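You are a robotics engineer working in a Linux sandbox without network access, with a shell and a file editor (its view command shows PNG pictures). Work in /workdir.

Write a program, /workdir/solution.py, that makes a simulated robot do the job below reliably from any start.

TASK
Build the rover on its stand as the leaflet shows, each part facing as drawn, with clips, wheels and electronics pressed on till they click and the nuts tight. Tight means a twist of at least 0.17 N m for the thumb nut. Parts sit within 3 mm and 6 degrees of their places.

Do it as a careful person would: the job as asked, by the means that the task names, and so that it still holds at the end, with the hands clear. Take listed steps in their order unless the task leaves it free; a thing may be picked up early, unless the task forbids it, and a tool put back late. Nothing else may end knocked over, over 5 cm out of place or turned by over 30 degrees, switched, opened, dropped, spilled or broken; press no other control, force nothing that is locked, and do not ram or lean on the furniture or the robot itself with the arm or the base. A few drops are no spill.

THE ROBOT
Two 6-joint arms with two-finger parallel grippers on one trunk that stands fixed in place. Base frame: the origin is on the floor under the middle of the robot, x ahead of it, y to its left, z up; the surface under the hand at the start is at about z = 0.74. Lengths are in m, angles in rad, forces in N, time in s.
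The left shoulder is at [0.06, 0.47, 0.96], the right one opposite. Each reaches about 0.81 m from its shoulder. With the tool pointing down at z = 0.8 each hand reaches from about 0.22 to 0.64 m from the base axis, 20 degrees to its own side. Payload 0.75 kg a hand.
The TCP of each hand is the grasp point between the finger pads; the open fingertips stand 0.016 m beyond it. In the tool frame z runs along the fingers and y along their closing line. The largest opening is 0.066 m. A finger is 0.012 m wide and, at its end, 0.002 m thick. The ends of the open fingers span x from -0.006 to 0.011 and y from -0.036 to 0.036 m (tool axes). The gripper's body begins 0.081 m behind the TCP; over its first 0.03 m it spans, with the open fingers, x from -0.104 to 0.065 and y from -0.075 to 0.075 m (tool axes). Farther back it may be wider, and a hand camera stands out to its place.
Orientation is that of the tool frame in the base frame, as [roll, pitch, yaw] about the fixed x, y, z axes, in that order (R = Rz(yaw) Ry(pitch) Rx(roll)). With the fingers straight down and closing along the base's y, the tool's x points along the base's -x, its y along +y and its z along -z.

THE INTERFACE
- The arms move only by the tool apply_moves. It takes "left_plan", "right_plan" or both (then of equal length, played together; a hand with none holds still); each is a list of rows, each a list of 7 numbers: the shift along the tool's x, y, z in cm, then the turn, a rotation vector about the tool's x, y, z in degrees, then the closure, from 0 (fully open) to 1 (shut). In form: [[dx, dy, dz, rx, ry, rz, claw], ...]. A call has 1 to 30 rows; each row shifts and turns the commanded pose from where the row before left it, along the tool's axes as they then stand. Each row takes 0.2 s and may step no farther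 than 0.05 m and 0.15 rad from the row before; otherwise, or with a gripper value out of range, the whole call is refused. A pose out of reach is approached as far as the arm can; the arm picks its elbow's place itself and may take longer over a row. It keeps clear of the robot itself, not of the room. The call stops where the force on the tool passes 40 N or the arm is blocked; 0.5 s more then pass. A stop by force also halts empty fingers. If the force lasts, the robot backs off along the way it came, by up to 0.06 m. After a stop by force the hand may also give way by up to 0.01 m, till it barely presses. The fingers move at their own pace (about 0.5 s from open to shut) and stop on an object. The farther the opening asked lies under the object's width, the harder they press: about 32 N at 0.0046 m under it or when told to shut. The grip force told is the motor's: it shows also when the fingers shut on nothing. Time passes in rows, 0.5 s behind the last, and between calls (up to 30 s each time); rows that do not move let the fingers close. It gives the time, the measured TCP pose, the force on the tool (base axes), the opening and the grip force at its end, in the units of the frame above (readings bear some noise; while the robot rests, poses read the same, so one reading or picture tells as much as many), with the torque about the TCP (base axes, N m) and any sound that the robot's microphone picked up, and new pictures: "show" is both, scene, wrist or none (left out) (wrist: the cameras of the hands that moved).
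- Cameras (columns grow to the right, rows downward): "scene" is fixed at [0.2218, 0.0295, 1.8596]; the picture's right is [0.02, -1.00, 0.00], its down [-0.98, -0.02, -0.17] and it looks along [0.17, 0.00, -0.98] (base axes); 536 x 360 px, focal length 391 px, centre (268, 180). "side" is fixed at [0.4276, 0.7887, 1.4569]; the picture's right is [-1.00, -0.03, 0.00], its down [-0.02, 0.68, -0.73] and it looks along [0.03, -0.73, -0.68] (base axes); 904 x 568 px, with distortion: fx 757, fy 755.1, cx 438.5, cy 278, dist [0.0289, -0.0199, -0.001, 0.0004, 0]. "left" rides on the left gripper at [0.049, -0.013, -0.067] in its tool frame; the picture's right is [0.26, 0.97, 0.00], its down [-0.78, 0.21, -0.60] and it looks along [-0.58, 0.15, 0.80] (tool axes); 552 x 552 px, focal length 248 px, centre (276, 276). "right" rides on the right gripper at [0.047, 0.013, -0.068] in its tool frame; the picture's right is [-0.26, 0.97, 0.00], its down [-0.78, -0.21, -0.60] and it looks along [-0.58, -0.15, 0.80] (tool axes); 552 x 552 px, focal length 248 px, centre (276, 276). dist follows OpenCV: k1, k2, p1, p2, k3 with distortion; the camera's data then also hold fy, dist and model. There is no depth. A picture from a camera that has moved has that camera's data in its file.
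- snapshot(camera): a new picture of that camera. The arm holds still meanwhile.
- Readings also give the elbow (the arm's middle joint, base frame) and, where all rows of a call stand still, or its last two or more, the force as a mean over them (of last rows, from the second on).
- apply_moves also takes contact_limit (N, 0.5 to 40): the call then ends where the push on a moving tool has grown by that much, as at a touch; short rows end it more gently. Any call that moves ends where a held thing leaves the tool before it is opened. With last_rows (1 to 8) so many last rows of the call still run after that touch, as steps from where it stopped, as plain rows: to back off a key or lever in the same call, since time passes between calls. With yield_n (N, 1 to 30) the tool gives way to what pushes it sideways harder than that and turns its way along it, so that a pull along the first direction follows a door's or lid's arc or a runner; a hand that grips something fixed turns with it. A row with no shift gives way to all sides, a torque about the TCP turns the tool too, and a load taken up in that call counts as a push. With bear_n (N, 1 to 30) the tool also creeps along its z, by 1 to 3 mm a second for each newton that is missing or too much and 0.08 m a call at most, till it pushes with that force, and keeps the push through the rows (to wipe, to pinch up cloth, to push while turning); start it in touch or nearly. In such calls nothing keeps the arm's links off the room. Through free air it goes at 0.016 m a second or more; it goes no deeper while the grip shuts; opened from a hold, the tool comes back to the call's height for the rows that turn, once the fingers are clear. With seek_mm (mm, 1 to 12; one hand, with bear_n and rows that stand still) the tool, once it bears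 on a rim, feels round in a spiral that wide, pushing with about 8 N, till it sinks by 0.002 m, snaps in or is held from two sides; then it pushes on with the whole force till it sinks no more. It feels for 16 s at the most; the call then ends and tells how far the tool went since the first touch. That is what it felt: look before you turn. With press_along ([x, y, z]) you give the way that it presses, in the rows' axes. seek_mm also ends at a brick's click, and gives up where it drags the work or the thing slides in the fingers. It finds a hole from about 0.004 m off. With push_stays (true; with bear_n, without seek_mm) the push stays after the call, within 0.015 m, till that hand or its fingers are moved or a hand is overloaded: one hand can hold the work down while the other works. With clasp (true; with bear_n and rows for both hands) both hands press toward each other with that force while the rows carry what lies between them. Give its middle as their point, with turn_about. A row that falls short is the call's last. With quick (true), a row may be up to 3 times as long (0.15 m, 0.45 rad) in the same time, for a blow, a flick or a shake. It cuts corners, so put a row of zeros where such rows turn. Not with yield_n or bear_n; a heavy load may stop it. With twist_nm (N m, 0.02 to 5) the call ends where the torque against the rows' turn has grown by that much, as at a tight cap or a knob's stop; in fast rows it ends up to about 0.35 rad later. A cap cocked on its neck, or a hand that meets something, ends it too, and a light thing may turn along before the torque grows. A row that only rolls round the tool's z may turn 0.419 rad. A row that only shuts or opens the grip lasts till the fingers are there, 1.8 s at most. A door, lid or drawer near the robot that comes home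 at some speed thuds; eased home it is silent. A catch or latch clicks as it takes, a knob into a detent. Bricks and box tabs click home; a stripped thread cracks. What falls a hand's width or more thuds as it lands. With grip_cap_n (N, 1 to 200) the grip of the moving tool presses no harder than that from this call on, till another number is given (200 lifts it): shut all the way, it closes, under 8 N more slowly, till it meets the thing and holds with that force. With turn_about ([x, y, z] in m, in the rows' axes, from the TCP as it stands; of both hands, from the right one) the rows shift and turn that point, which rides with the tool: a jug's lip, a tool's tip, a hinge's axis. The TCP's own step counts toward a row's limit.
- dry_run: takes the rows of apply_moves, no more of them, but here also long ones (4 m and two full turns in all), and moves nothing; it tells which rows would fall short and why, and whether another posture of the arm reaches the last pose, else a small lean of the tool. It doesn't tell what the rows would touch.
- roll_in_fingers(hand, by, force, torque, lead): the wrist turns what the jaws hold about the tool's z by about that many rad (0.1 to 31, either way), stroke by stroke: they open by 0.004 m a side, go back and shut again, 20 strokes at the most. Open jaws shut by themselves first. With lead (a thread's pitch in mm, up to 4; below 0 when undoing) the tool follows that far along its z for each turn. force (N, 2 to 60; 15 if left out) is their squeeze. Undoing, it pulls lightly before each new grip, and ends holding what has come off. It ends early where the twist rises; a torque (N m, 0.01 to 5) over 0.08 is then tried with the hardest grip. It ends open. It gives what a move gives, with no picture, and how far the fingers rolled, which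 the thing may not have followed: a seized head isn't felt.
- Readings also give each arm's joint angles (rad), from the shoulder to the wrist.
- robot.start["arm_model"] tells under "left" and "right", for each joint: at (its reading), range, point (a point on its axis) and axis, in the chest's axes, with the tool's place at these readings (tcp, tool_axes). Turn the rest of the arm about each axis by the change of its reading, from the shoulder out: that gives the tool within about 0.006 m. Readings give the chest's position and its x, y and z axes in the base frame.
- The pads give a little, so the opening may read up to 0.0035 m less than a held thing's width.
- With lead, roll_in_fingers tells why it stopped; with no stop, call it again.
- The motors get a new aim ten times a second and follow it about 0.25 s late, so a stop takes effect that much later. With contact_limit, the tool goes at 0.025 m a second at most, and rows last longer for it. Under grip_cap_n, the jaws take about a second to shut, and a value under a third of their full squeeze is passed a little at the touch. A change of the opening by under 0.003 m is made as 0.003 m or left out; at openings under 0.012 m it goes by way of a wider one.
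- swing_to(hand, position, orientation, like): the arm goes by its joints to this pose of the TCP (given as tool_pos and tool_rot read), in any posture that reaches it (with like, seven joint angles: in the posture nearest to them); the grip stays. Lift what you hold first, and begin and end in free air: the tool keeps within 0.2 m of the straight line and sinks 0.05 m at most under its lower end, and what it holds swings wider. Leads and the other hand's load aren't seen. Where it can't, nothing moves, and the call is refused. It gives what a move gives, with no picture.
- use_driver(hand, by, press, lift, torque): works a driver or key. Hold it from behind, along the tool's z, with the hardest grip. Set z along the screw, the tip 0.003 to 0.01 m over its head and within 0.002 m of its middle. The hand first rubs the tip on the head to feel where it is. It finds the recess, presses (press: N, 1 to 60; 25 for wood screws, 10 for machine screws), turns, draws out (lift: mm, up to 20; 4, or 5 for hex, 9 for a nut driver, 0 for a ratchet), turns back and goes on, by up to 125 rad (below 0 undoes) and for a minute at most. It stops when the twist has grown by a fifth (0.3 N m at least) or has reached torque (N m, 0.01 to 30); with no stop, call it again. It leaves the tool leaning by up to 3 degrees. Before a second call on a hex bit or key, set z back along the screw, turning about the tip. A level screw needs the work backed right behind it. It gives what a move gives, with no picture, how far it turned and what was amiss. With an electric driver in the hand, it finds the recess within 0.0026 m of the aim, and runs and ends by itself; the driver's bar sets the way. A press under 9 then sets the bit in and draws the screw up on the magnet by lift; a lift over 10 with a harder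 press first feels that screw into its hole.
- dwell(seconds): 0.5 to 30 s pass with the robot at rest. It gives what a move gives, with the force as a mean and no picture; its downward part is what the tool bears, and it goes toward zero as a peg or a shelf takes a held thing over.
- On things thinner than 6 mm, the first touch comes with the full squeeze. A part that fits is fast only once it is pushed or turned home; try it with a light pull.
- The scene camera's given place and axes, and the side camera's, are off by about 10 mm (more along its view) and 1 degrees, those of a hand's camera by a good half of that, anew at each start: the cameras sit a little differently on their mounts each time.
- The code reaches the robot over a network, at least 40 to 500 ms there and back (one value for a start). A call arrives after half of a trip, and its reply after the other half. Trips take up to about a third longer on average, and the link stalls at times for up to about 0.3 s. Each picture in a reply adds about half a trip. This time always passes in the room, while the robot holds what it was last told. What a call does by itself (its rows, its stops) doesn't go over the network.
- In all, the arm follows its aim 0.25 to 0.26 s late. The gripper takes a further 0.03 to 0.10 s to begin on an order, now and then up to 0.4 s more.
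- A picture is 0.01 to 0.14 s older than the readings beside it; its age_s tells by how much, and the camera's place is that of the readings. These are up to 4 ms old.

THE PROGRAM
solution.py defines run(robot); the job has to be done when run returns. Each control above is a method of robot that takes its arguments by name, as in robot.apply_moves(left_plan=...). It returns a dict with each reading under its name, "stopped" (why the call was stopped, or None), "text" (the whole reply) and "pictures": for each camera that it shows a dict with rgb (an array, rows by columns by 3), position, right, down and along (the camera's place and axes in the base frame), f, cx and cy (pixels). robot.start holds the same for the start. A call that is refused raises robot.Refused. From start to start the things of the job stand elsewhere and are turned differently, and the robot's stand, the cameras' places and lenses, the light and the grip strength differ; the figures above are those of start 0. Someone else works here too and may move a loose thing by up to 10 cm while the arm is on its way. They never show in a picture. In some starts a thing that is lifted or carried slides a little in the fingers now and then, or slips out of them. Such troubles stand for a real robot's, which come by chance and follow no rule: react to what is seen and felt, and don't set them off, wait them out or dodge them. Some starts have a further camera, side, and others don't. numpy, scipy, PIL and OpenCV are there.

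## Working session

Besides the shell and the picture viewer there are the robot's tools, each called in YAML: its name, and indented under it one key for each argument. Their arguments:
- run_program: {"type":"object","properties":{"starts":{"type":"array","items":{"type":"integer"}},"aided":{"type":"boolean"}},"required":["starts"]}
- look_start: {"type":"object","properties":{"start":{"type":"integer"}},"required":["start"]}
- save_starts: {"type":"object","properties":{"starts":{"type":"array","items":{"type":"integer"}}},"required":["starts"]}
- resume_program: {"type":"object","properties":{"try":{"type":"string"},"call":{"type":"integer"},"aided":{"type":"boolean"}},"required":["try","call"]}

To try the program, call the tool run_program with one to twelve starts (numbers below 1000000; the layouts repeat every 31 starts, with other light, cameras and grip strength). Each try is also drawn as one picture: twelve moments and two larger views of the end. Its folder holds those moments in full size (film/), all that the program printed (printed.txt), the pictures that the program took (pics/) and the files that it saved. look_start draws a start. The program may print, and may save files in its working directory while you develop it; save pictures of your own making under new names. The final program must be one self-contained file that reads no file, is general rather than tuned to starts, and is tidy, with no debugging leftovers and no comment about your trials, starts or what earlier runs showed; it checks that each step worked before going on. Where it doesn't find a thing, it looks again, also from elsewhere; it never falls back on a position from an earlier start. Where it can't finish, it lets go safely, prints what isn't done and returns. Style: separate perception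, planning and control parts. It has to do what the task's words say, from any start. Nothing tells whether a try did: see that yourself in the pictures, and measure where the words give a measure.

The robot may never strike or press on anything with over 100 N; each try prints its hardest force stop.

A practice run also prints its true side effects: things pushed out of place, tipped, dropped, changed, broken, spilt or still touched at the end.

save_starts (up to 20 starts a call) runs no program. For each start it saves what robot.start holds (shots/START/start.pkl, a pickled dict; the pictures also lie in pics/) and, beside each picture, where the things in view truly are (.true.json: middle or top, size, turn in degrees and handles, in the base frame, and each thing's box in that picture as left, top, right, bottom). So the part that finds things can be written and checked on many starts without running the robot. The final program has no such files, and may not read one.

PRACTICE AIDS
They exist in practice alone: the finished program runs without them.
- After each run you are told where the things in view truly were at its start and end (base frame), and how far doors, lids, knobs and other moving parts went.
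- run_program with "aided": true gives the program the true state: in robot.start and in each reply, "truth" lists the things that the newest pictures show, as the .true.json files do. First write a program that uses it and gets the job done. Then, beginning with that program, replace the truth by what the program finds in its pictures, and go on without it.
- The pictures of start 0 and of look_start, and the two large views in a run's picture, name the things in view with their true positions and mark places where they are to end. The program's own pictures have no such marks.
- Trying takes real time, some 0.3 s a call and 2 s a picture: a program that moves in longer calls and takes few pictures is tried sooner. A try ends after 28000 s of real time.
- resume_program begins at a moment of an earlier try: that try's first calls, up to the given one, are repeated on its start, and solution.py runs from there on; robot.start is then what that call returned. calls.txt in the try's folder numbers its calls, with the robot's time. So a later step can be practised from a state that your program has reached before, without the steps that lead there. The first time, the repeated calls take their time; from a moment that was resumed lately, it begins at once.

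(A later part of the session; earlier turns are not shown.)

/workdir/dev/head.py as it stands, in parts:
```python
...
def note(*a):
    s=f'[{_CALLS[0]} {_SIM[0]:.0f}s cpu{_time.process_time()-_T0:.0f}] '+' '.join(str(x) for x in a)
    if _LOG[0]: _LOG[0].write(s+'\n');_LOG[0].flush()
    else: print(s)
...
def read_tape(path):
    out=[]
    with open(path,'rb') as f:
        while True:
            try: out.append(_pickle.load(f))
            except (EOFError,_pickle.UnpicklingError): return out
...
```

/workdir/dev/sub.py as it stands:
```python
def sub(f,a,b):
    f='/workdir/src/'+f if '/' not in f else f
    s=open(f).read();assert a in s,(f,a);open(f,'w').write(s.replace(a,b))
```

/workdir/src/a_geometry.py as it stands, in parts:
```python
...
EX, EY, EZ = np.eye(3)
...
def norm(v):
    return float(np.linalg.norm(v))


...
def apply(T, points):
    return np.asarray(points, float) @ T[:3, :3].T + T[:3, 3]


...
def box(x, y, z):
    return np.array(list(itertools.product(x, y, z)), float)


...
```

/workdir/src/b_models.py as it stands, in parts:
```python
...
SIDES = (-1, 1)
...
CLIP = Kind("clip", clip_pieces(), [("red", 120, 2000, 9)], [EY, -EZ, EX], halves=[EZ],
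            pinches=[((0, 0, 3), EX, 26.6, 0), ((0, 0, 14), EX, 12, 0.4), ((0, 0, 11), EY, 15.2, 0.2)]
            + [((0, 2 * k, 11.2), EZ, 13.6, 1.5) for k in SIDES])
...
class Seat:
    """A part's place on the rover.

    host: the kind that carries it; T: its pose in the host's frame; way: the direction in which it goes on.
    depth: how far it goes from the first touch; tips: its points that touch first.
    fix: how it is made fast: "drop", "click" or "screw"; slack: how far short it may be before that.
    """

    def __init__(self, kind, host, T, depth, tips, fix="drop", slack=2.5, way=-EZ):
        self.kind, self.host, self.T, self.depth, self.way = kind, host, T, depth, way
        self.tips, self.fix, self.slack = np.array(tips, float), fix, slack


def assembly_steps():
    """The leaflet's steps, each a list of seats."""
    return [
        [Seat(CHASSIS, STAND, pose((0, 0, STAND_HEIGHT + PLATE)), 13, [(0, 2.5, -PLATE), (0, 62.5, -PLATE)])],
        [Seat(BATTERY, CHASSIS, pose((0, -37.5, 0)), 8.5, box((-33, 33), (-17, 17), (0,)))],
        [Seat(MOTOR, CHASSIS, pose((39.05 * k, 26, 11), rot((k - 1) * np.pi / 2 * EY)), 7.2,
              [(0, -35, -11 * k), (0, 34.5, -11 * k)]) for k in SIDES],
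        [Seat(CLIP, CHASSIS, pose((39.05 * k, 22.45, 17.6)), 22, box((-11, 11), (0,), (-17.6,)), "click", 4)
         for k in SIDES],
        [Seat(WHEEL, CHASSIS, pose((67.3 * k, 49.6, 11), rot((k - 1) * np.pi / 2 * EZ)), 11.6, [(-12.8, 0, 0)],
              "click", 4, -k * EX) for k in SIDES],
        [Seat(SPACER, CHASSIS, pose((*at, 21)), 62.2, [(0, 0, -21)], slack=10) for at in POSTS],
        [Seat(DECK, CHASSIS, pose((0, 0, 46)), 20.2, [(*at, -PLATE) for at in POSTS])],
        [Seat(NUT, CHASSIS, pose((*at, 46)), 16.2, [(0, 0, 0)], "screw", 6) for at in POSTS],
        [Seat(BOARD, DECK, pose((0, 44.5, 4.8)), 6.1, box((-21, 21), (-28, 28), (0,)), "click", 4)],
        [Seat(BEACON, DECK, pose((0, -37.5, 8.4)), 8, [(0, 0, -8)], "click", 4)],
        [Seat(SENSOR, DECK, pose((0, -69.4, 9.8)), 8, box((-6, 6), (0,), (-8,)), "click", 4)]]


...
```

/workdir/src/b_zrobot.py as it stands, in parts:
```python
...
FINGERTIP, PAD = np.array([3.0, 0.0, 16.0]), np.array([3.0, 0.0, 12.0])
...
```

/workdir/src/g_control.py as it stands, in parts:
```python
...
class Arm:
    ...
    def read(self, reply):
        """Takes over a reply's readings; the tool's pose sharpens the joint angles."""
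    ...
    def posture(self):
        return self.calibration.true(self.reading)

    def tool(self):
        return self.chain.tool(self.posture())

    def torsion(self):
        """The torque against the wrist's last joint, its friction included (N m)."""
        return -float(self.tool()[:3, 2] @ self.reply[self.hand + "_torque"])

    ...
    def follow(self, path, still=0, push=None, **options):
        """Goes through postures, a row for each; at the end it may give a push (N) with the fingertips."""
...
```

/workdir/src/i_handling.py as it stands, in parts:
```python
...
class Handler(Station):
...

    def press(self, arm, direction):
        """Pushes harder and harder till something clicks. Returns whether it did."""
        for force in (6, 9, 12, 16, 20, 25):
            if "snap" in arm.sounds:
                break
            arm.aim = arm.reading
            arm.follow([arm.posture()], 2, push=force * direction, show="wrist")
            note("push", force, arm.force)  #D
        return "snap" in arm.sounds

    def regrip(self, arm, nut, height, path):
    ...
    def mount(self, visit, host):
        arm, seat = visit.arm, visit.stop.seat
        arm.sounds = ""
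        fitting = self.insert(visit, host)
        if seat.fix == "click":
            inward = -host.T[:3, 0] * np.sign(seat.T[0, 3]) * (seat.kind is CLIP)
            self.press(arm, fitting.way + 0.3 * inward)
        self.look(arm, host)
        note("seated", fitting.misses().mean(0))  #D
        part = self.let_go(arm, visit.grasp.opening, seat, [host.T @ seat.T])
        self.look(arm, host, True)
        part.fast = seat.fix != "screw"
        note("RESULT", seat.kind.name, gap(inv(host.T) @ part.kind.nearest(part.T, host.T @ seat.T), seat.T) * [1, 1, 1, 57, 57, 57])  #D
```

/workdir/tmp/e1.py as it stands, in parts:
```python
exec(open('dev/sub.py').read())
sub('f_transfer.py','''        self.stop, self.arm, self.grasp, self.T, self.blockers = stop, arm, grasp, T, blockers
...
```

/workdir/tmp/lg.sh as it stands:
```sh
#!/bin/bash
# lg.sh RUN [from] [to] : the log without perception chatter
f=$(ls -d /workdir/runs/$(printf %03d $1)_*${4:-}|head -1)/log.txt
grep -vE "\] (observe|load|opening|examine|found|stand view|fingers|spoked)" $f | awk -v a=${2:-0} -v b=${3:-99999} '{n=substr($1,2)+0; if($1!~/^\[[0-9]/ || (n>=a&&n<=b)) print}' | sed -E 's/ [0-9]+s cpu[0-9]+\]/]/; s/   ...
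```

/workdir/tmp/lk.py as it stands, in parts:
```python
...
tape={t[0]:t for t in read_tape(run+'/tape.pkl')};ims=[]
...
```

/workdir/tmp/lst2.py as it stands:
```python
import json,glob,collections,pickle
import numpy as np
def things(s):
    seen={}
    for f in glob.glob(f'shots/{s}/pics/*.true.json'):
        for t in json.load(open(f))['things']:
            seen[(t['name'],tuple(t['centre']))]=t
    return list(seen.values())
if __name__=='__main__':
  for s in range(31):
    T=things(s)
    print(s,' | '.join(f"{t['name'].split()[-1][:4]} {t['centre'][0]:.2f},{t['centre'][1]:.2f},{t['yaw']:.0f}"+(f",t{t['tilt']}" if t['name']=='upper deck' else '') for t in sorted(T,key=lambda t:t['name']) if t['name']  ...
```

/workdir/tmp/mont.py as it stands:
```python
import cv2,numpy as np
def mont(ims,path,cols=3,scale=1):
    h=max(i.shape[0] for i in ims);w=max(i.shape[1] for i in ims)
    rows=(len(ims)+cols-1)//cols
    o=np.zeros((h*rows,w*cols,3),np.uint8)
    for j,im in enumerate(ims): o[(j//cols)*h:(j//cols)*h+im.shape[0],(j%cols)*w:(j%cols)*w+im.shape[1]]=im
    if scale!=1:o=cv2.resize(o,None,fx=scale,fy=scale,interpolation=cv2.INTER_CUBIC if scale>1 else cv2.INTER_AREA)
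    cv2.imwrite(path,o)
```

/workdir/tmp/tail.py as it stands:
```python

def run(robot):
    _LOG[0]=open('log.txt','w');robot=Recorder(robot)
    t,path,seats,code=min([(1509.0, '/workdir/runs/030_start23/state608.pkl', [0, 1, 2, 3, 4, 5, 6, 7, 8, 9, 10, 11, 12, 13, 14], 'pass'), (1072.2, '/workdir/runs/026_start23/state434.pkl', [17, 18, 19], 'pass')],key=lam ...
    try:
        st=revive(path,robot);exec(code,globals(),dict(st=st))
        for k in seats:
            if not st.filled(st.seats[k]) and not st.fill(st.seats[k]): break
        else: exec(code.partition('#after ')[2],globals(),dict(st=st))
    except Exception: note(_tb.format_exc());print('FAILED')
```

```bash
cd /workdir && tmp/lg.sh 32 | tail -42; cat runs/032_start23/printed.txt | tail -5
```

```text
[458] pinpoint beacon 0.71 1.6
[462] at grasp [-3.15 0.14 -0.24]
[463] settle 0.51 [-0.22 -2.51 -0.05 1.68 0.1 1.76] pinch at [ 0.89 -0.53 12.59]
[469] before [ 0.26 0.37 -9.81] [ 0.24 -0.23 0.13]
[470] probe [0. 0. 0.] 0.0 [-1.39 -0.61 -2.1 ] [2.09] [ 3.35 10.39 6.18]
[471] advance [-1.44 -1.35 -2.3 ] [2.3] [ -9.32 -17.4 6.65]
[472] HEARD snap
[472] push 6 [-2.92 -4.56 3.71]
[472] seated [-0.71 -1.55 -0.96]
[475] RESULT beacon [ 0.95 -0.37 -0.27 0.02 -0.03 -0. ]
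[475] checkpoint 15
[475] plan sensor 16.0 | r w45 [ 529. -483. 753.] tilt 50 | r w45 [265. 71. 766.] tilt 29 | l w42 [265. 71. 766.] tilt 46 | l w42 [265. 65. 752.] tilt 29 | l w42 [265. 66. 742.] tilt 46 | l w42 [359. -49. 840.] tilt 45 
[478] pinpoint sensor 0.8 0.8
[482] at grasp [-0.98 -0.51 -0.3 ]
[483] settle 0.66 [ 0.47 1.64 -0.55 -0.35 -0.41 -0.02] pinch at [ 3.33 0.24 11.43]
[491] pinpoint sensor 0.68 1.1
[491] checkpoint 15
[491] plan sensor 10.3 | l w42 [265. 75. 766.] tilt 46 | l w42 [265. 65. 752.] tilt 29 | l w42 [265. 66. 742.] tilt 46 | l w42 [359. -49. 840.] tilt 45 
[494] pinpoint sensor 0.54 0.9
[498] at grasp [ 0.78 0.09 -0.1 ]
[499] settle 0.46 [-0.69 1.6 -0.32 -0.65 0.61 -0.63] pinch at [ 3.17 0.01 11.49]
[506] pinpoint sensor 0.58 5.5
[506] checkpoint 15
[506] plan sensor 5.7 | l w42 [266. 60. 742.] tilt 46 | l w42 [359. -49. 840.] tilt 45 
[508] pinpoint sensor 0.61 0.2
[512] at grasp [ 1.24 -0.04 0.65]
[513] settle 0.45 [-1.07 -0.1 0.35 -2.18 0. -2.84] pinch at [ 1.46 0.25 11.88]
[519] before [-0.14 -0.33 -9.68] [-0.09 -0.13 0.03]
[520] probe [0. 0. 0.] 0.0 [-0.59 1.74 -7.28] [7.23 7.34] [-0.23 -3.07 6.76]
[525] before [ 0.25 -0.92 -8.97] [-0.45 -0.25 -0.04]
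[526] probe [0. 0. 0.] 0.0 [-0.13 0.67 -3.22] [3.19 3.24] [-0.06 -2.05 3.53]
[527] advance [-0.25 1.59 -1.77] [1.72 1.82] [-3.9 10.75 5.01]
[528] push 6 [0.25 0.62 0.53]
[529] push 9 [-0.36 2.04 0.81]
[530] push 12 [ 2.13 -5.42 -1. ]
[531] push 16 [-2.31 2.76 -3.39]
[532] push 20 [-0.98 -2.41 -4.19]
[533] push 25 [-1.8 -3.17 -5.44]
[533] LOAD UNSEEN
[533] seated [27.88 -5.87 20.07]
[536] RESULT sensor [ 6.11 27.6 19.63 3.74 -1.74 -0.8 ]
[536] checkpoint 16
```

View /workdir/runs/032_start23/film.png

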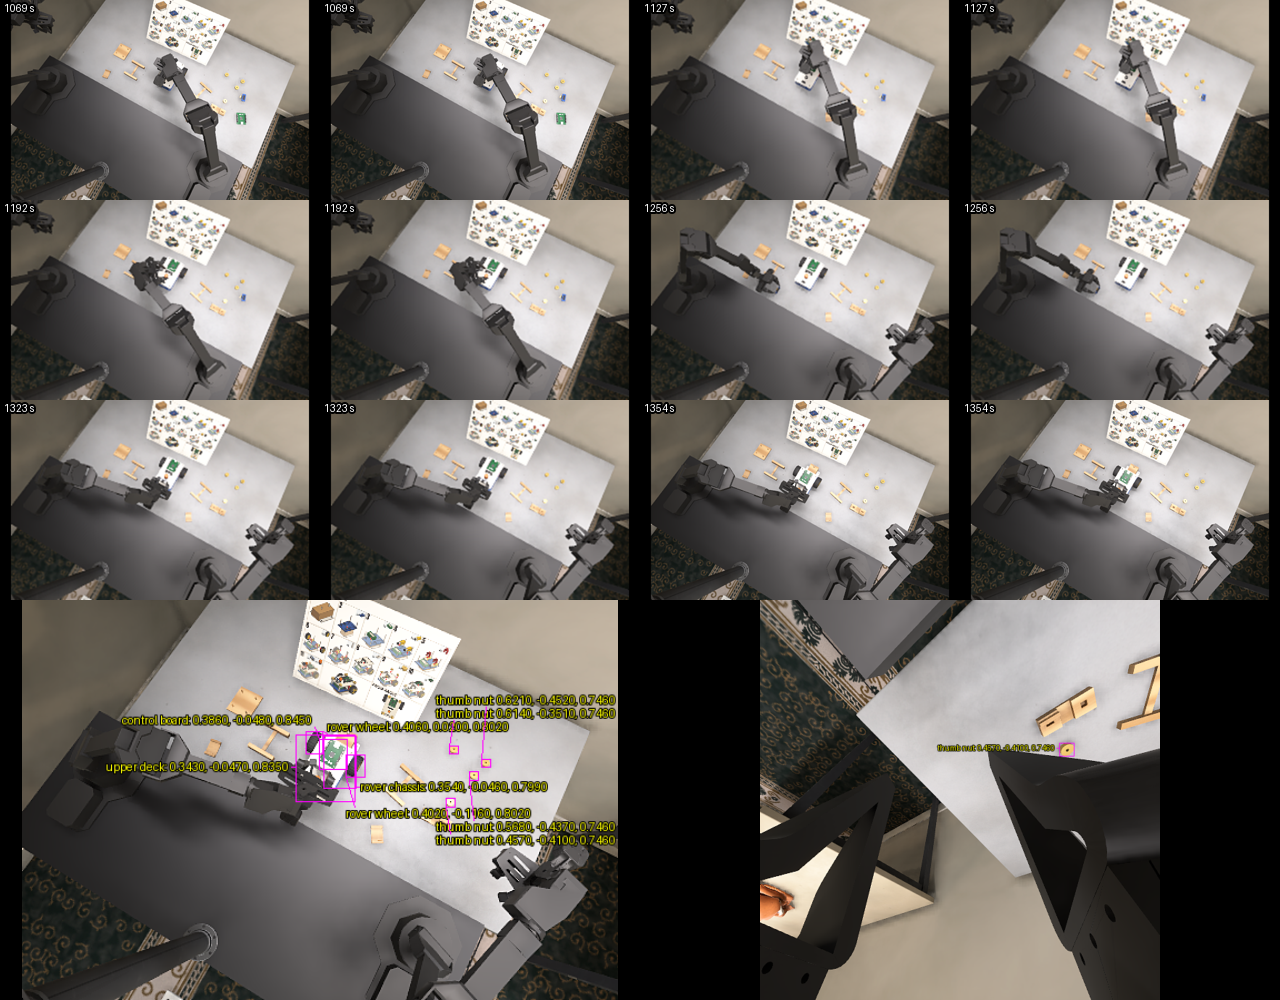

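```bash
cd /workdir && cat tmp/lk.py dev/spot.py | head -80; grep -E "^\[(52[5-9]|53[0-3]) " runs/032_start23/log.txt | cut -c1-260
```

```text
# lk.py RUN CALL[,CALL..] [x0,y0,x1,y1,scale,cols] : pictures of a run with the model's edges
exec(open('/workdir/dev/lib.py').read())
run=glob.glob('/workdir/runs/%03d_*'%int(sys.argv[1]))[0];calls=[int(c) for c in sys.argv[2].split(',')]
x0,y0,x1,y1,sc,cols=eval(sys.argv[3]) if len(sys.argv)>3 else (0,0,552,552,1,3)
plain=len(sys.argv)>4
tape={t[0]:t for t in read_tape(run+'/tape.pkl')};ims=[]
for c in calls:
    pics=unpack(tape[c][3]).get('pictures')
    if not pics: print('no picture',c);continue
    data=list(pics.values())[0];im=cv2.resize(data['rgb'][y0:y1,x0:x1,::-1],None,fx=sc,fy=sc,interpolation=cv2.INTER_CUBIC)
    f=f'{run}/looks/{c}.pkl'
    if os.path.exists(f) and not plain:
        T,ff,cen,hand,op,mount,things,held=load_state(f);p=Picture(data);p.T=T
        fing=Thing(finger_shape(op),T@inv(mount))
        for k,t in enumerate(things+[fing]):
            o=Outline(p,t,things+[fing])
            for q in (p.project(o.points())+.5-[x0,y0])*sc-.5:
                cv2.circle(im,tuple((q*16).astype(int)),9,(255,0,255) if t is fing else (0,255,255) if held and k==len(things)-1 else (0,255,0),-1,cv2.LINE_AA,4)
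    cv2.putText(im,str(c),(5,20),0,0.7,(0,0,255),2);ims.append(im)
if os.path.exists('/workdir/tmp/a.png'): os.remove('/workdir/tmp/a.png')
while len(ims)%cols and len(ims)>cols: ims.append(0*ims[0])
cv2.imwrite('/workdir/tmp/a.png',np.vstack([np.hstack(ims[k:k+cols]) for k in range(0,len(ims),cols)]))
# spot.py RUNDIR x,y,z [n] [half] : crops of all wrist pictures that show a point (true calibration from the last state)
exec(open('/workdir/dev/plan_lib.py').read())
def pictures_of(run,st,lo=0,hi=1e9):
    out=[]
    for n,name,k,r in read_tape(run+'/tape.pkl'):
        if name=='start' or not r.get('pictures') or not lo<=n<=hi or 'left_width' not in r: continue
        for arm in st.arms:
            if arm.hand in r['pictures']:
                arm.sounds='';arm.read(r);p=WristPicture(unpack(r)['pictures'][arm.hand],arm.calibration,arm.reading,arm.opening,False);p.call=n;out.append(p)
    return out
def crops(pics,P,n=8,half=40,size=200):
    c=sorted([(norm(P-p.T[:3,3]),k) for k,p in enumerate(pics) if p.shows(p.project(P),5) and (P-p.T[:3,3])@p.T[:3,2]>20])[:n];ims=[]
    for d,k in c:
        p=pics[k];uv=p.project(P);h=half*p.f/((P-p.T[:3,3])@p.T[:3,2]);sc=size/(2*h)
        im=cv2.warpAffine(p.rgb[...,::-1].copy(),np.array([[sc,0,-(uv[0]-h)*sc],[0,sc,-(uv[1]-h)*sc]]),(size,size),flags=cv2.INTER_CUBIC);cv2.putText(im,f'{p.call} {d:.0f}',(3,14),0,.45,(0,0,255),1);ims.append(im)
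    return np.hstack(ims+[np.zeros((size,size,3),np.uint8)]*(n-len(ims)))
def last_state(run): return load_state(max(glob.glob(run+'/state*.pkl'),key=lambda f:int(f.split('state')[-1][:-4])))
[525 1324s cpu35] before [ 0.25 -0.92 -8.97] [-0.45 -0.25 -0.04]
[526 1326s cpu35] load sensor 0.64 [-0.05 -0.14 -0.14  0.29  0.12  0.01] free [ 0.24 -0.7  -0.28  2.12  0.69  0.62] 0.67
[526 1326s cpu36] observe leafl:0.87(-0.6,0.0,-1.0) chass:0.64(-0.4,-0.7,-0.2) deck :0.73(-0.2,0.8,1.0) wheel:0.93(0.1,0.3,-0.0) wheel:0.94(-1.1,0.4,1.5) *upper:0.69(0.0,-0.5,-0.2) board:0.71(-0.9,-0.1,0.4) beaco:0.42(1.1,-0.2,-1.8) low [] local [ 0.67  0.2  -
[526 1326s cpu36] probe [0. 0. 0.] 0.0 [-0.13  0.67 -3.22] [3.19 3.24] [-0.06 -2.05  3.53]
[527 1328s cpu36] load sensor 0.63 [ 0.01 -0.14 -0.13  0.31  0.28  0.02] free [ 0.8  -0.87 -0.59  2.57  1.83  0.75] 0.67
[527 1328s cpu36] observe leafl:0.87(-0.9,0.4,-0.8) chass:0.65(-0.3,-0.5,0.2) deck :0.73(-0.1,0.9,1.2) wheel:0.90(1.0,0.9,-1.0) wheel:0.93(-1.3,0.8,1.9) *upper:0.72(-0.1,0.2,0.0) board:0.70(-1.2,0.5,0.9) low [('beaco', 0.38)] local [ 0.54 -0.17 -1.12 -2.21  0.
[527 1328s cpu36] advance [-0.25  1.59 -1.77] [1.72 1.82] [-3.9  10.75  5.01]
[528 1331s cpu36] push 6 [0.25 0.62 0.53]
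[529 1334s cpu36] push 9 [-0.36  2.04  0.81]
[530 1338s cpu36] push 12 [ 2.13 -5.42 -1.  ]
[531 1341s cpu36] push 16 [-2.31  2.76 -3.39]
[532 1344s cpu36] push 20 [-0.98 -2.41 -4.19]
[533 1347s cpu36] push 25 [-1.8  -3.17 -5.44]
[533 1347s cpu36] load sensor 0.05 [ 0.24  0.09  0.12  0.05  0.12 -0.07] free [ 8.17  0.99  8.79 -0.97 22.16 -0.35] 0.2
[533 1347s cpu36] LOAD UNSEEN
[533 1347s cpu37] observe deck :0.72(-0.5,1.4,0.6) *upper:0.05(-0.1,0.2,0.0) low [('chass', 0.01), ('wheel', 0.01), ('upper', 0.05), ('beaco', 0.02)] local [ 0.53 -0.22 -0.89 -2.3   0.45  0.55]
[533 1347s cpu37] seated [27.88 -5.87 20.07]
```

```bash
cd /workdir && python3 tmp/lk.py 32 525,526,527,528,529,530,531,532,533 "(0,0,552,552,0.8,3)" plain
```

```text
no picture 525
```

View /workdir/tmp/a.png

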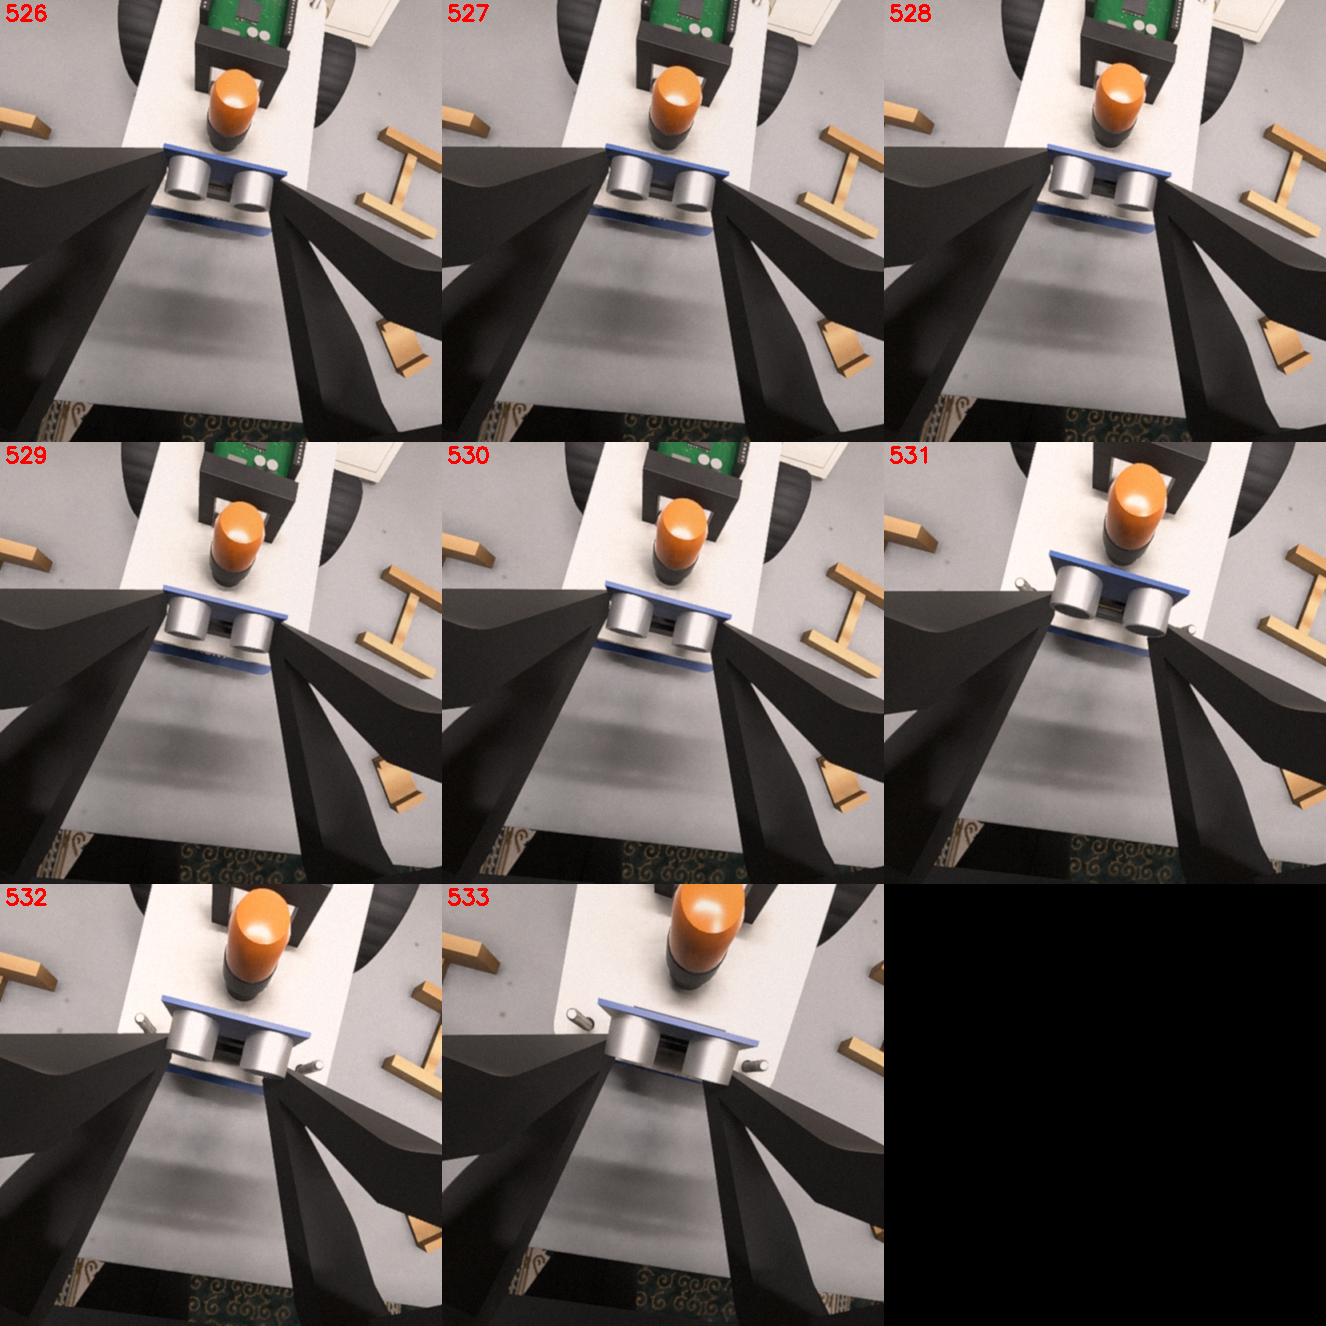

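```bash
cd /workdir
python3 - <<'E'
exec(open('dev/sub.py').read())
sub('src/b_models.py','''    fix: how it is made fast: "drop", "click" or "screw"; slack: how far short it may be before that.
    """

    def __init__(self, kind, host, T, depth, tips, fix="drop", slack=2.5, way=-EZ):
        self.kind, self.host, self.T, self.depth, self.way = kind, host, T, depth, way
''','''    fix: how it is made fast: "drop", "click" or "screw"; slack: how far short it may be before that.
    lean: the sideways share of a push that keeps the rover from tipping over the stand's edge.
    """

    def __init__(self, kind, host, T, depth, tips, fix="drop", slack=2.5, way=-EZ, lean=0):
        self.kind, self.host, self.T, self.depth, self.way, self.lean = kind, host, T, depth, way, lean
''')
sub('src/b_models.py','''box((-11, 11), (0,), (-17.6,)), "click", 4)
         for k in SIDES],''','''box((-11, 11), (0,), (-17.6,)), "click", 4,
              lean=-0.3 * k * EX) for k in SIDES],''')
sub('src/b_models.py','''box((-6, 6), (0,), (-8,)), "click", 4)]]''','''box((-6, 6), (0,), (-8,)), "click", 4, lean=0.42 * EY)]]''')
sub('src/i_handling.py','''    def press(self, arm, direction):
        """Pushes harder and harder till something clicks. Returns whether it did."""
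        for force in (6, 9, 12, 16, 20, 25):
            if "snap" in arm.sounds:
                break
            arm.aim = arm.reading
            arm.follow([arm.posture()], 2, push=force * direction, show="wrist")
            note("push", force, arm.force)  #D
        return "snap" in arm.sounds
''','''    def press(self, fitting):
        """Pushes harder and harder till the part clicks or something gives way. Returns whether it clicked."""
        arm, seat = fitting.arm, fitting.seat
        arm.aim, rest, start = arm.reading, arm.posture(), apply(arm.tool(), PAD)
        for force in (6, 9, 12, 16, 20, 25):
            if arm.clicked() or norm(apply(arm.tool(), PAD) - start) > seat.slack + 2:
                break
            arm.follow([rest], 2, push=force * fitting.host.T[:3, :3] @ (seat.way + seat.lean), show="wrist")
            note("push", force, arm.force, apply(arm.tool(), PAD) - start)  #D
        return arm.clicked()
''')
sub('src/i_handling.py','''            inward = -host.T[:3, 0] * np.sign(seat.T[0, 3]) * (seat.kind is CLIP)
            self.press(arm, fitting.way + 0.3 * inward)
''','''            self.press(fitting)
''')
sub('src/g_control.py','''    def torsion(self):''','''    def clicked(self):
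        """Whether the last thing heard was a part snapping in, and not one popping off."""
        return self.sounds.rfind("snap") > self.sounds.rfind("pop")

    def torsion(self):''')
E
./res.py 32:506:19,19 30:608:15
```

```text
032_start23 506 1278.4
030_start23 608 1509.0
```

resume_program:
  try: "032_start23"
  call: 506

```text
start 23: the program ran to its end; ended at 1332 s after 21 calls; force stops 0; side effects: none; picture: runs/033_start23/film.png
truly, at the start (base frame, m): rover chassis middle [0.357, 0.157, 0.784], turned -92.0 degrees; upper deck middle [0.465, -0.215, 0.767], turned 112.0 degrees; rover battery middle [0.28, -0.018, 0.75], turned 21.0 degrees; rover motor middle [0.238, 0.063, 0.751], turned 23.0 degrees; rover motor middle [0.25, -0.149, 0.751], turned 148.0 degrees; tall spacer middle [0.612, 0.25, 0.761], turned -140.0 degrees; tall spacer middle [0.487, 0.151, 0.761], turned -4.0 degrees; tall spacer middle [0.547, 0.078, 0.761], turned 103.0 degrees; tall spacer middle [0.33, 0.336, 0.761], turned 149.0 degrees; rover wheel middle [0.258, 0.294, 0.776], turned -171.0 degrees; motor clip middle [0.335, 0.048, 0.748], turned -112.0 degrees; rover wheel middle [0.267, -0.266, 0.776], turned 30.0 degrees; motor clip middle [0.235, -0.394, 0.748], turned 174.0 degrees; thumb nut middle [0.568, -0.437, 0.746], turned -140.0 degrees; thumb nut middle [0.614, -0.351, 0.746], turned 77.0 degrees; thumb nut middle [0.457, -0.41, 0.746], turned 39.0 degrees
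truly, at the end (base frame, m): rover chassis middle [0.425, -0.05, 0.804], turned -91.0 degrees; upper deck middle [0.425, -0.05, 0.842], turned -91.0 degrees; rover battery middle [0.388, -0.048, 0.794], turned 89.0 degrees; rover motor middle [0.451, -0.097, 0.795], turned 96.0 degrees; tall spacer middle [0.353, -0.087, 0.805], turned 108.0 degrees; tall spacer middle [0.498, -0.094, 0.805], turned 106.0 degrees; tall spacer middle [0.499, -0.008, 0.805], turned -58.0 degrees; rover wheel middle [0.475, 0.017, 0.794], turned 173.0 degrees; rover wheel middle [0.474, -0.118, 0.795], turned -1.0 degrees; motor clip middle [0.447, -0.088, 0.802], turned 89.0 degrees; thumb nut middle [0.568, -0.437, 0.746], turned -140.0 degrees; thumb nut middle [0.614, -0.351, 0.746], turned 77.0 degrees; thumb nut middle [0.457, -0.41, 0.746], turned 39.0 degrees; thumb nut middle [0.621, -0.452, 0.746], turned -161.0 degrees; control board middle [0.47, -0.051, 0.841], turned -92.0 degrees; signal beacon middle [0.388, -0.049, 0.849], turned 155.0 degrees
```

```bash
cd /workdir && tmp/lg.sh 33 | tail -22
```

```text
[506] plan sensor 5.7 | l w42 [266. 60. 742.] tilt 46 | l w42 [359. -49. 840.] tilt 45 
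[508] pinpoint sensor 0.61 0.3
[512] at grasp [ 0.54 -0.45 0.19]
[513] settle 0.47 [-0.25 0.78 0.18 -0.52 -0.36 0.52] pinch at [ 2.89 -0.03 12.09]
[519] before [ -0.61 0.66 -10.19] [ 0.3 -0.02 0.22]
[520] probe [0. 0. 0.] 0.0 [-0.22 -0.4 -1.42] [1.44 1.4 ] [-1.13 2.46 3.59]
[521] advance [-0.35 0.34 -1.32] [1.33 1.31] [-2.51 3.52 6.69]
[522] push 6 [-0.99 4.04 0.97] [-0.59 1.64 0.71]
[523] push 9 [-1.03 4.26 1.51] [-0.68 1.66 1.72]
[524] HEARD snap
[524] push 12 [-0.02 0.81 0.59] [-0.34 1.56 0.78]
[524] seated [ 0.26 -1.25 -1.86]
[527] RESULT sensor [ 1.24 0.09 -0.11 -0.28 -0.01 -0.7 ]
[527] checkpoint 16
```

resume_program:
  try: "030_start23"
  call: 608
  aided: true

```text
start 23: the program ran to its end; ended at 1595 s after 34 calls; force stops 0; side effects: rover nut is still touched; picture: runs/034_start23/film.png
truly, at the start (base frame, m): rover chassis middle [0.357, 0.157, 0.784], turned -92.0 degrees; upper deck middle [0.465, -0.215, 0.767], turned 112.0 degrees; rover battery middle [0.28, -0.018, 0.75], turned 21.0 degrees; rover motor middle [0.238, 0.063, 0.751], turned 23.0 degrees; rover motor middle [0.25, -0.149, 0.751], turned 148.0 degrees; tall spacer middle [0.612, 0.25, 0.761], turned -140.0 degrees; tall spacer middle [0.487, 0.151, 0.761], turned -4.0 degrees; tall spacer middle [0.547, 0.078, 0.761], turned 103.0 degrees; tall spacer middle [0.33, 0.336, 0.761], turned 149.0 degrees; rover wheel middle [0.258, 0.294, 0.776], turned -171.0 degrees; motor clip middle [0.335, 0.048, 0.748], turned -112.0 degrees; rover wheel middle [0.267, -0.266, 0.776], turned 30.0 degrees; motor clip middle [0.235, -0.394, 0.748], turned 174.0 degrees; thumb nut middle [0.568, -0.437, 0.746], turned -140.0 degrees; thumb nut middle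 [0.614, -0.351, 0.746], turned 77.0 degrees; thumb nut middle [0.457, -0.41, 0.746], turned 39.0 degrees
truly, at the end (base frame, m): rover chassis middle [0.425, -0.05, 0.804], turned -91.0 degrees; upper deck middle [0.425, -0.05, 0.842], turned -91.0 degrees; rover battery middle [0.388, -0.048, 0.794], turned 89.0 degrees; rover motor middle [0.452, -0.002, 0.795], turned 89.0 degrees; rover motor middle [0.451, -0.097, 0.795], turned 101.0 degrees; tall spacer middle [0.353, -0.086, 0.805], turned 107.0 degrees; tall spacer middle [0.498, -0.094, 0.805], turned 105.0 degrees; tall spacer middle [0.5, -0.008, 0.805], turned -59.0 degrees; rover wheel middle [0.476, 0.017, 0.794], turned 173.0 degrees; rover wheel middle [0.474, -0.118, 0.795], turned -1.0 degrees; motor clip middle [0.447, -0.088, 0.802], turned 89.0 degrees; thumb nut middle [0.568, -0.437, 0.746], turned -140.0 degrees; thumb nut middle [0.499, -0.008, 0.841], turned 88.0 degrees; thumb nut middle [0.457, -0.41, 0.746], turned 39.0 degrees; thumb nut middle [0.498, -0.094, 0.836], turned -148.0 degrees; control board middle [0.41, -0.538, 0.746], turned 116.0 degrees
thumb nut: the thumb nut is not properly between the fingers
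FAILED
```

```bash
cd /workdir && grep -vE "\] (observe|load|examine|found)" runs/034_start23/log.txt | sed -E 's/ [0-9]+s cpu[0-9]+\]/]/; s/  +/ /g' | cut -c1-220 | tail -50
```

```text
[608] plan thumb nut 4.0 | r w24 [ 617. -351. 740.] tilt 20 | r w24 [501. -7. 830.] tilt 20 
[609] opening 35 34.8 0.1
[610] pinpoint thumb nut 0.6 0.3
[614] at grasp [ 0.55 0.31 -0.76]
[615] opening 0 22.7 29.8
[615] settle 0.59 [ 0.24 -0.48 0.1 -1.16 0.22 3.18] pinch at [ 2.66 -0.2 13.12]
[622] before [ 0.54 -0.34 -18.15] [-0.05 0.02 0.14]
[623] probe [0. 0. 0.] 0.0 [ 0.44 1.02 -6.79] [6.79] [-12.6 -11.42 -0.05]
[624] advance [-0.19 -0.2 -3.67] [3.67] [4.82 4.55 7.19]
[625] seated [-0.06 -0.23 -3.74]
[627] opening 35 34.8 0.1
[628] RESULT thumb nut [-0.27 -0.21 -1.57 0.13 -0.08 0. ]
[628] checkpoint 14
[628] stroke 1.27 ('right', 10, 20)
[629] opening 32 31.9 0.1
[633] regrip [ 5.02 -5.21 -7.87]
[634] opening 0 0.0 21.6
[634] TROUBLE the thumb nut is not properly between the fingers
[634] checkpoint 14
[634] stroke 1.27 ('left', 10, 30)
[635] opening 32 31.9 0.1
[640] regrip [ 0.68 -0.43 -1.62]
[641] opening 0 22.7 30.0
[642] Traceback (most recent call last):
 File "solution.py", line 2620, in run
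 if not st.filled(st.seats[k]) and not st.fill(st.seats[k]): break
 ~~~~~~~^^^^^^^^^^^^^
 File "solution.py", line 2483, in fill
 self.advance(seat)
 ~~~~~~~~~~~~^^^^^^
 File "solution.py", line 2464, in advance
 return self.screw(part)
 ~~~~~~~~~~^^^^^^
 File "solution.py", line 2362, in screw
 note("turn", round(nut.turned, 1), round(arm.torsion(), 2), rises[-1] * "!", apply(pose(height * EZ) @ nut.T @ stroke[at], PAD) - apply(arm.tool(), PAD), round(arm.opening, 1), [(t['yaw'], t['centre'][2]) for t in arm.r
 ~~~~~~~~~~^~~~~
TypeError: can't multiply sequence by non-int of type 'numpy.bool'
```

```bash
cd /workdir && grep -E "^\[(628|63[0-4]) " runs/034_start23/log.txt | cut -c1-330; python3 - <<'E'
exec(open('/workdir/dev/lib.py').read())
for n,name,k,r in read_tape('runs/034_start23/tape.pkl'):
    if 628<=n<=634 and name!='start': print(n,name,len(k.get('right_plan',[])),r['right_tool_pos'],r['right_joint angles'],r['right_ft_force'],r['stopped'])
E
python3 tmp/lk.py 34 628,630,631,637,638 "(100,60,452,412,1.2,3)"
```

```text
[628 1556s cpu2] observe deck :0.79(-0.2,0.3,-0.3) wheel:0.78(-0.9,0.4,-1.0) wheel:0.83(0.2,-0.3,-0.2) upper:0.74(-0.3,-0.4,-0.4) thumb:0.50(-0.5,-0.2,-2.7) *chass:0.00(-0.2,0.4,-0.4) *chass:0.00(-0.8,0.0,0.2) low [] local [-0.1   0.04  0.29  1.11  0.77 -0.51]
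[628 1556s cpu2] RESULT thumb nut [-0.27 -0.21 -1.57  0.13 -0.08  0.  ]
[628 1556s cpu2] checkpoint 14
[628 1556s cpu2] stroke 1.27 ('right', 10, 20)
[630 1565s cpu3] observe leafl:0.97(-0.2,-0.5,-0.6) wheel:0.86(-0.7,0.2,0.2) upper:0.55(0.1,-0.1,-0.1) *thumb:0.69(-0.5,-0.6,-2.1) low [('chass', 0.28)] local [-0.1   0.6   0.79 -0.3   1.31  0.81]
[631 1567s cpu3] observe leafl:0.97(-0.0,-0.4,-0.8) wheel:0.83(-0.8,-0.0,0.4) upper:0.54(0.1,-0.3,-0.6) *thumb:0.72(-0.5,-0.8,-2.3) low [('chass', 0.27)] local [-0.22  0.74  0.99 -0.28  1.09  0.63]
[633 1570s cpu3] regrip [ 5.02 -5.21 -7.87]
[634 1572s cpu3] opening 0 0.0 21.6
[634 1572s cpu3] TROUBLE the thumb nut is not properly between the fingers
[634 1572s cpu3] checkpoint 14
[634 1572s cpu4] stroke 1.27 ('left', 10, 30)
628 apply_moves 11 [0.4953, -0.0172, 0.8845] [0.742, 0.901, 0.0, 0.763, 0.216, 1.197, 2.461] [2.7, 2.0, -5.0] None
629 apply_moves 2 [0.496, -0.0163, 0.8909] [0.742, 0.901, 0.0, 0.744, 0.215, 1.211, 2.463] [-1.4, -2.0, -4.3] None
630 apply_moves 30 [0.4939, -0.0095, 0.8714] [0.735, 0.977, 0.0, 0.66, 0.267, 1.258, -0.843] [2.3, 2.8, 3.1] None
631 apply_moves 4 [0.4952, -0.0088, 0.8671] [0.737, 0.984, 0.0, 0.663, 0.265, 1.243, -0.843] [-8.9, -8.8, 4.3] None
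632 apply_moves 4 [0.4954, -0.0069, 0.8666] [0.738, 0.984, 0.0, 0.665, 0.265, 1.234, -0.845] [-1.5, -2.5, 7.5] None
633 apply_moves 5 [0.4957, -0.0055, 0.866] [0.738, 0.988, 0.0, 0.66, 0.269, 1.23, -0.855] [-9.2, -6.6, 9.5] None
634 apply_moves 2 [0.4962, -0.0032, 0.8656] [0.738, 0.986, 0.0, 0.668, 0.276, 1.211, -0.859] [5.2, 7.8, 10.8] None
```

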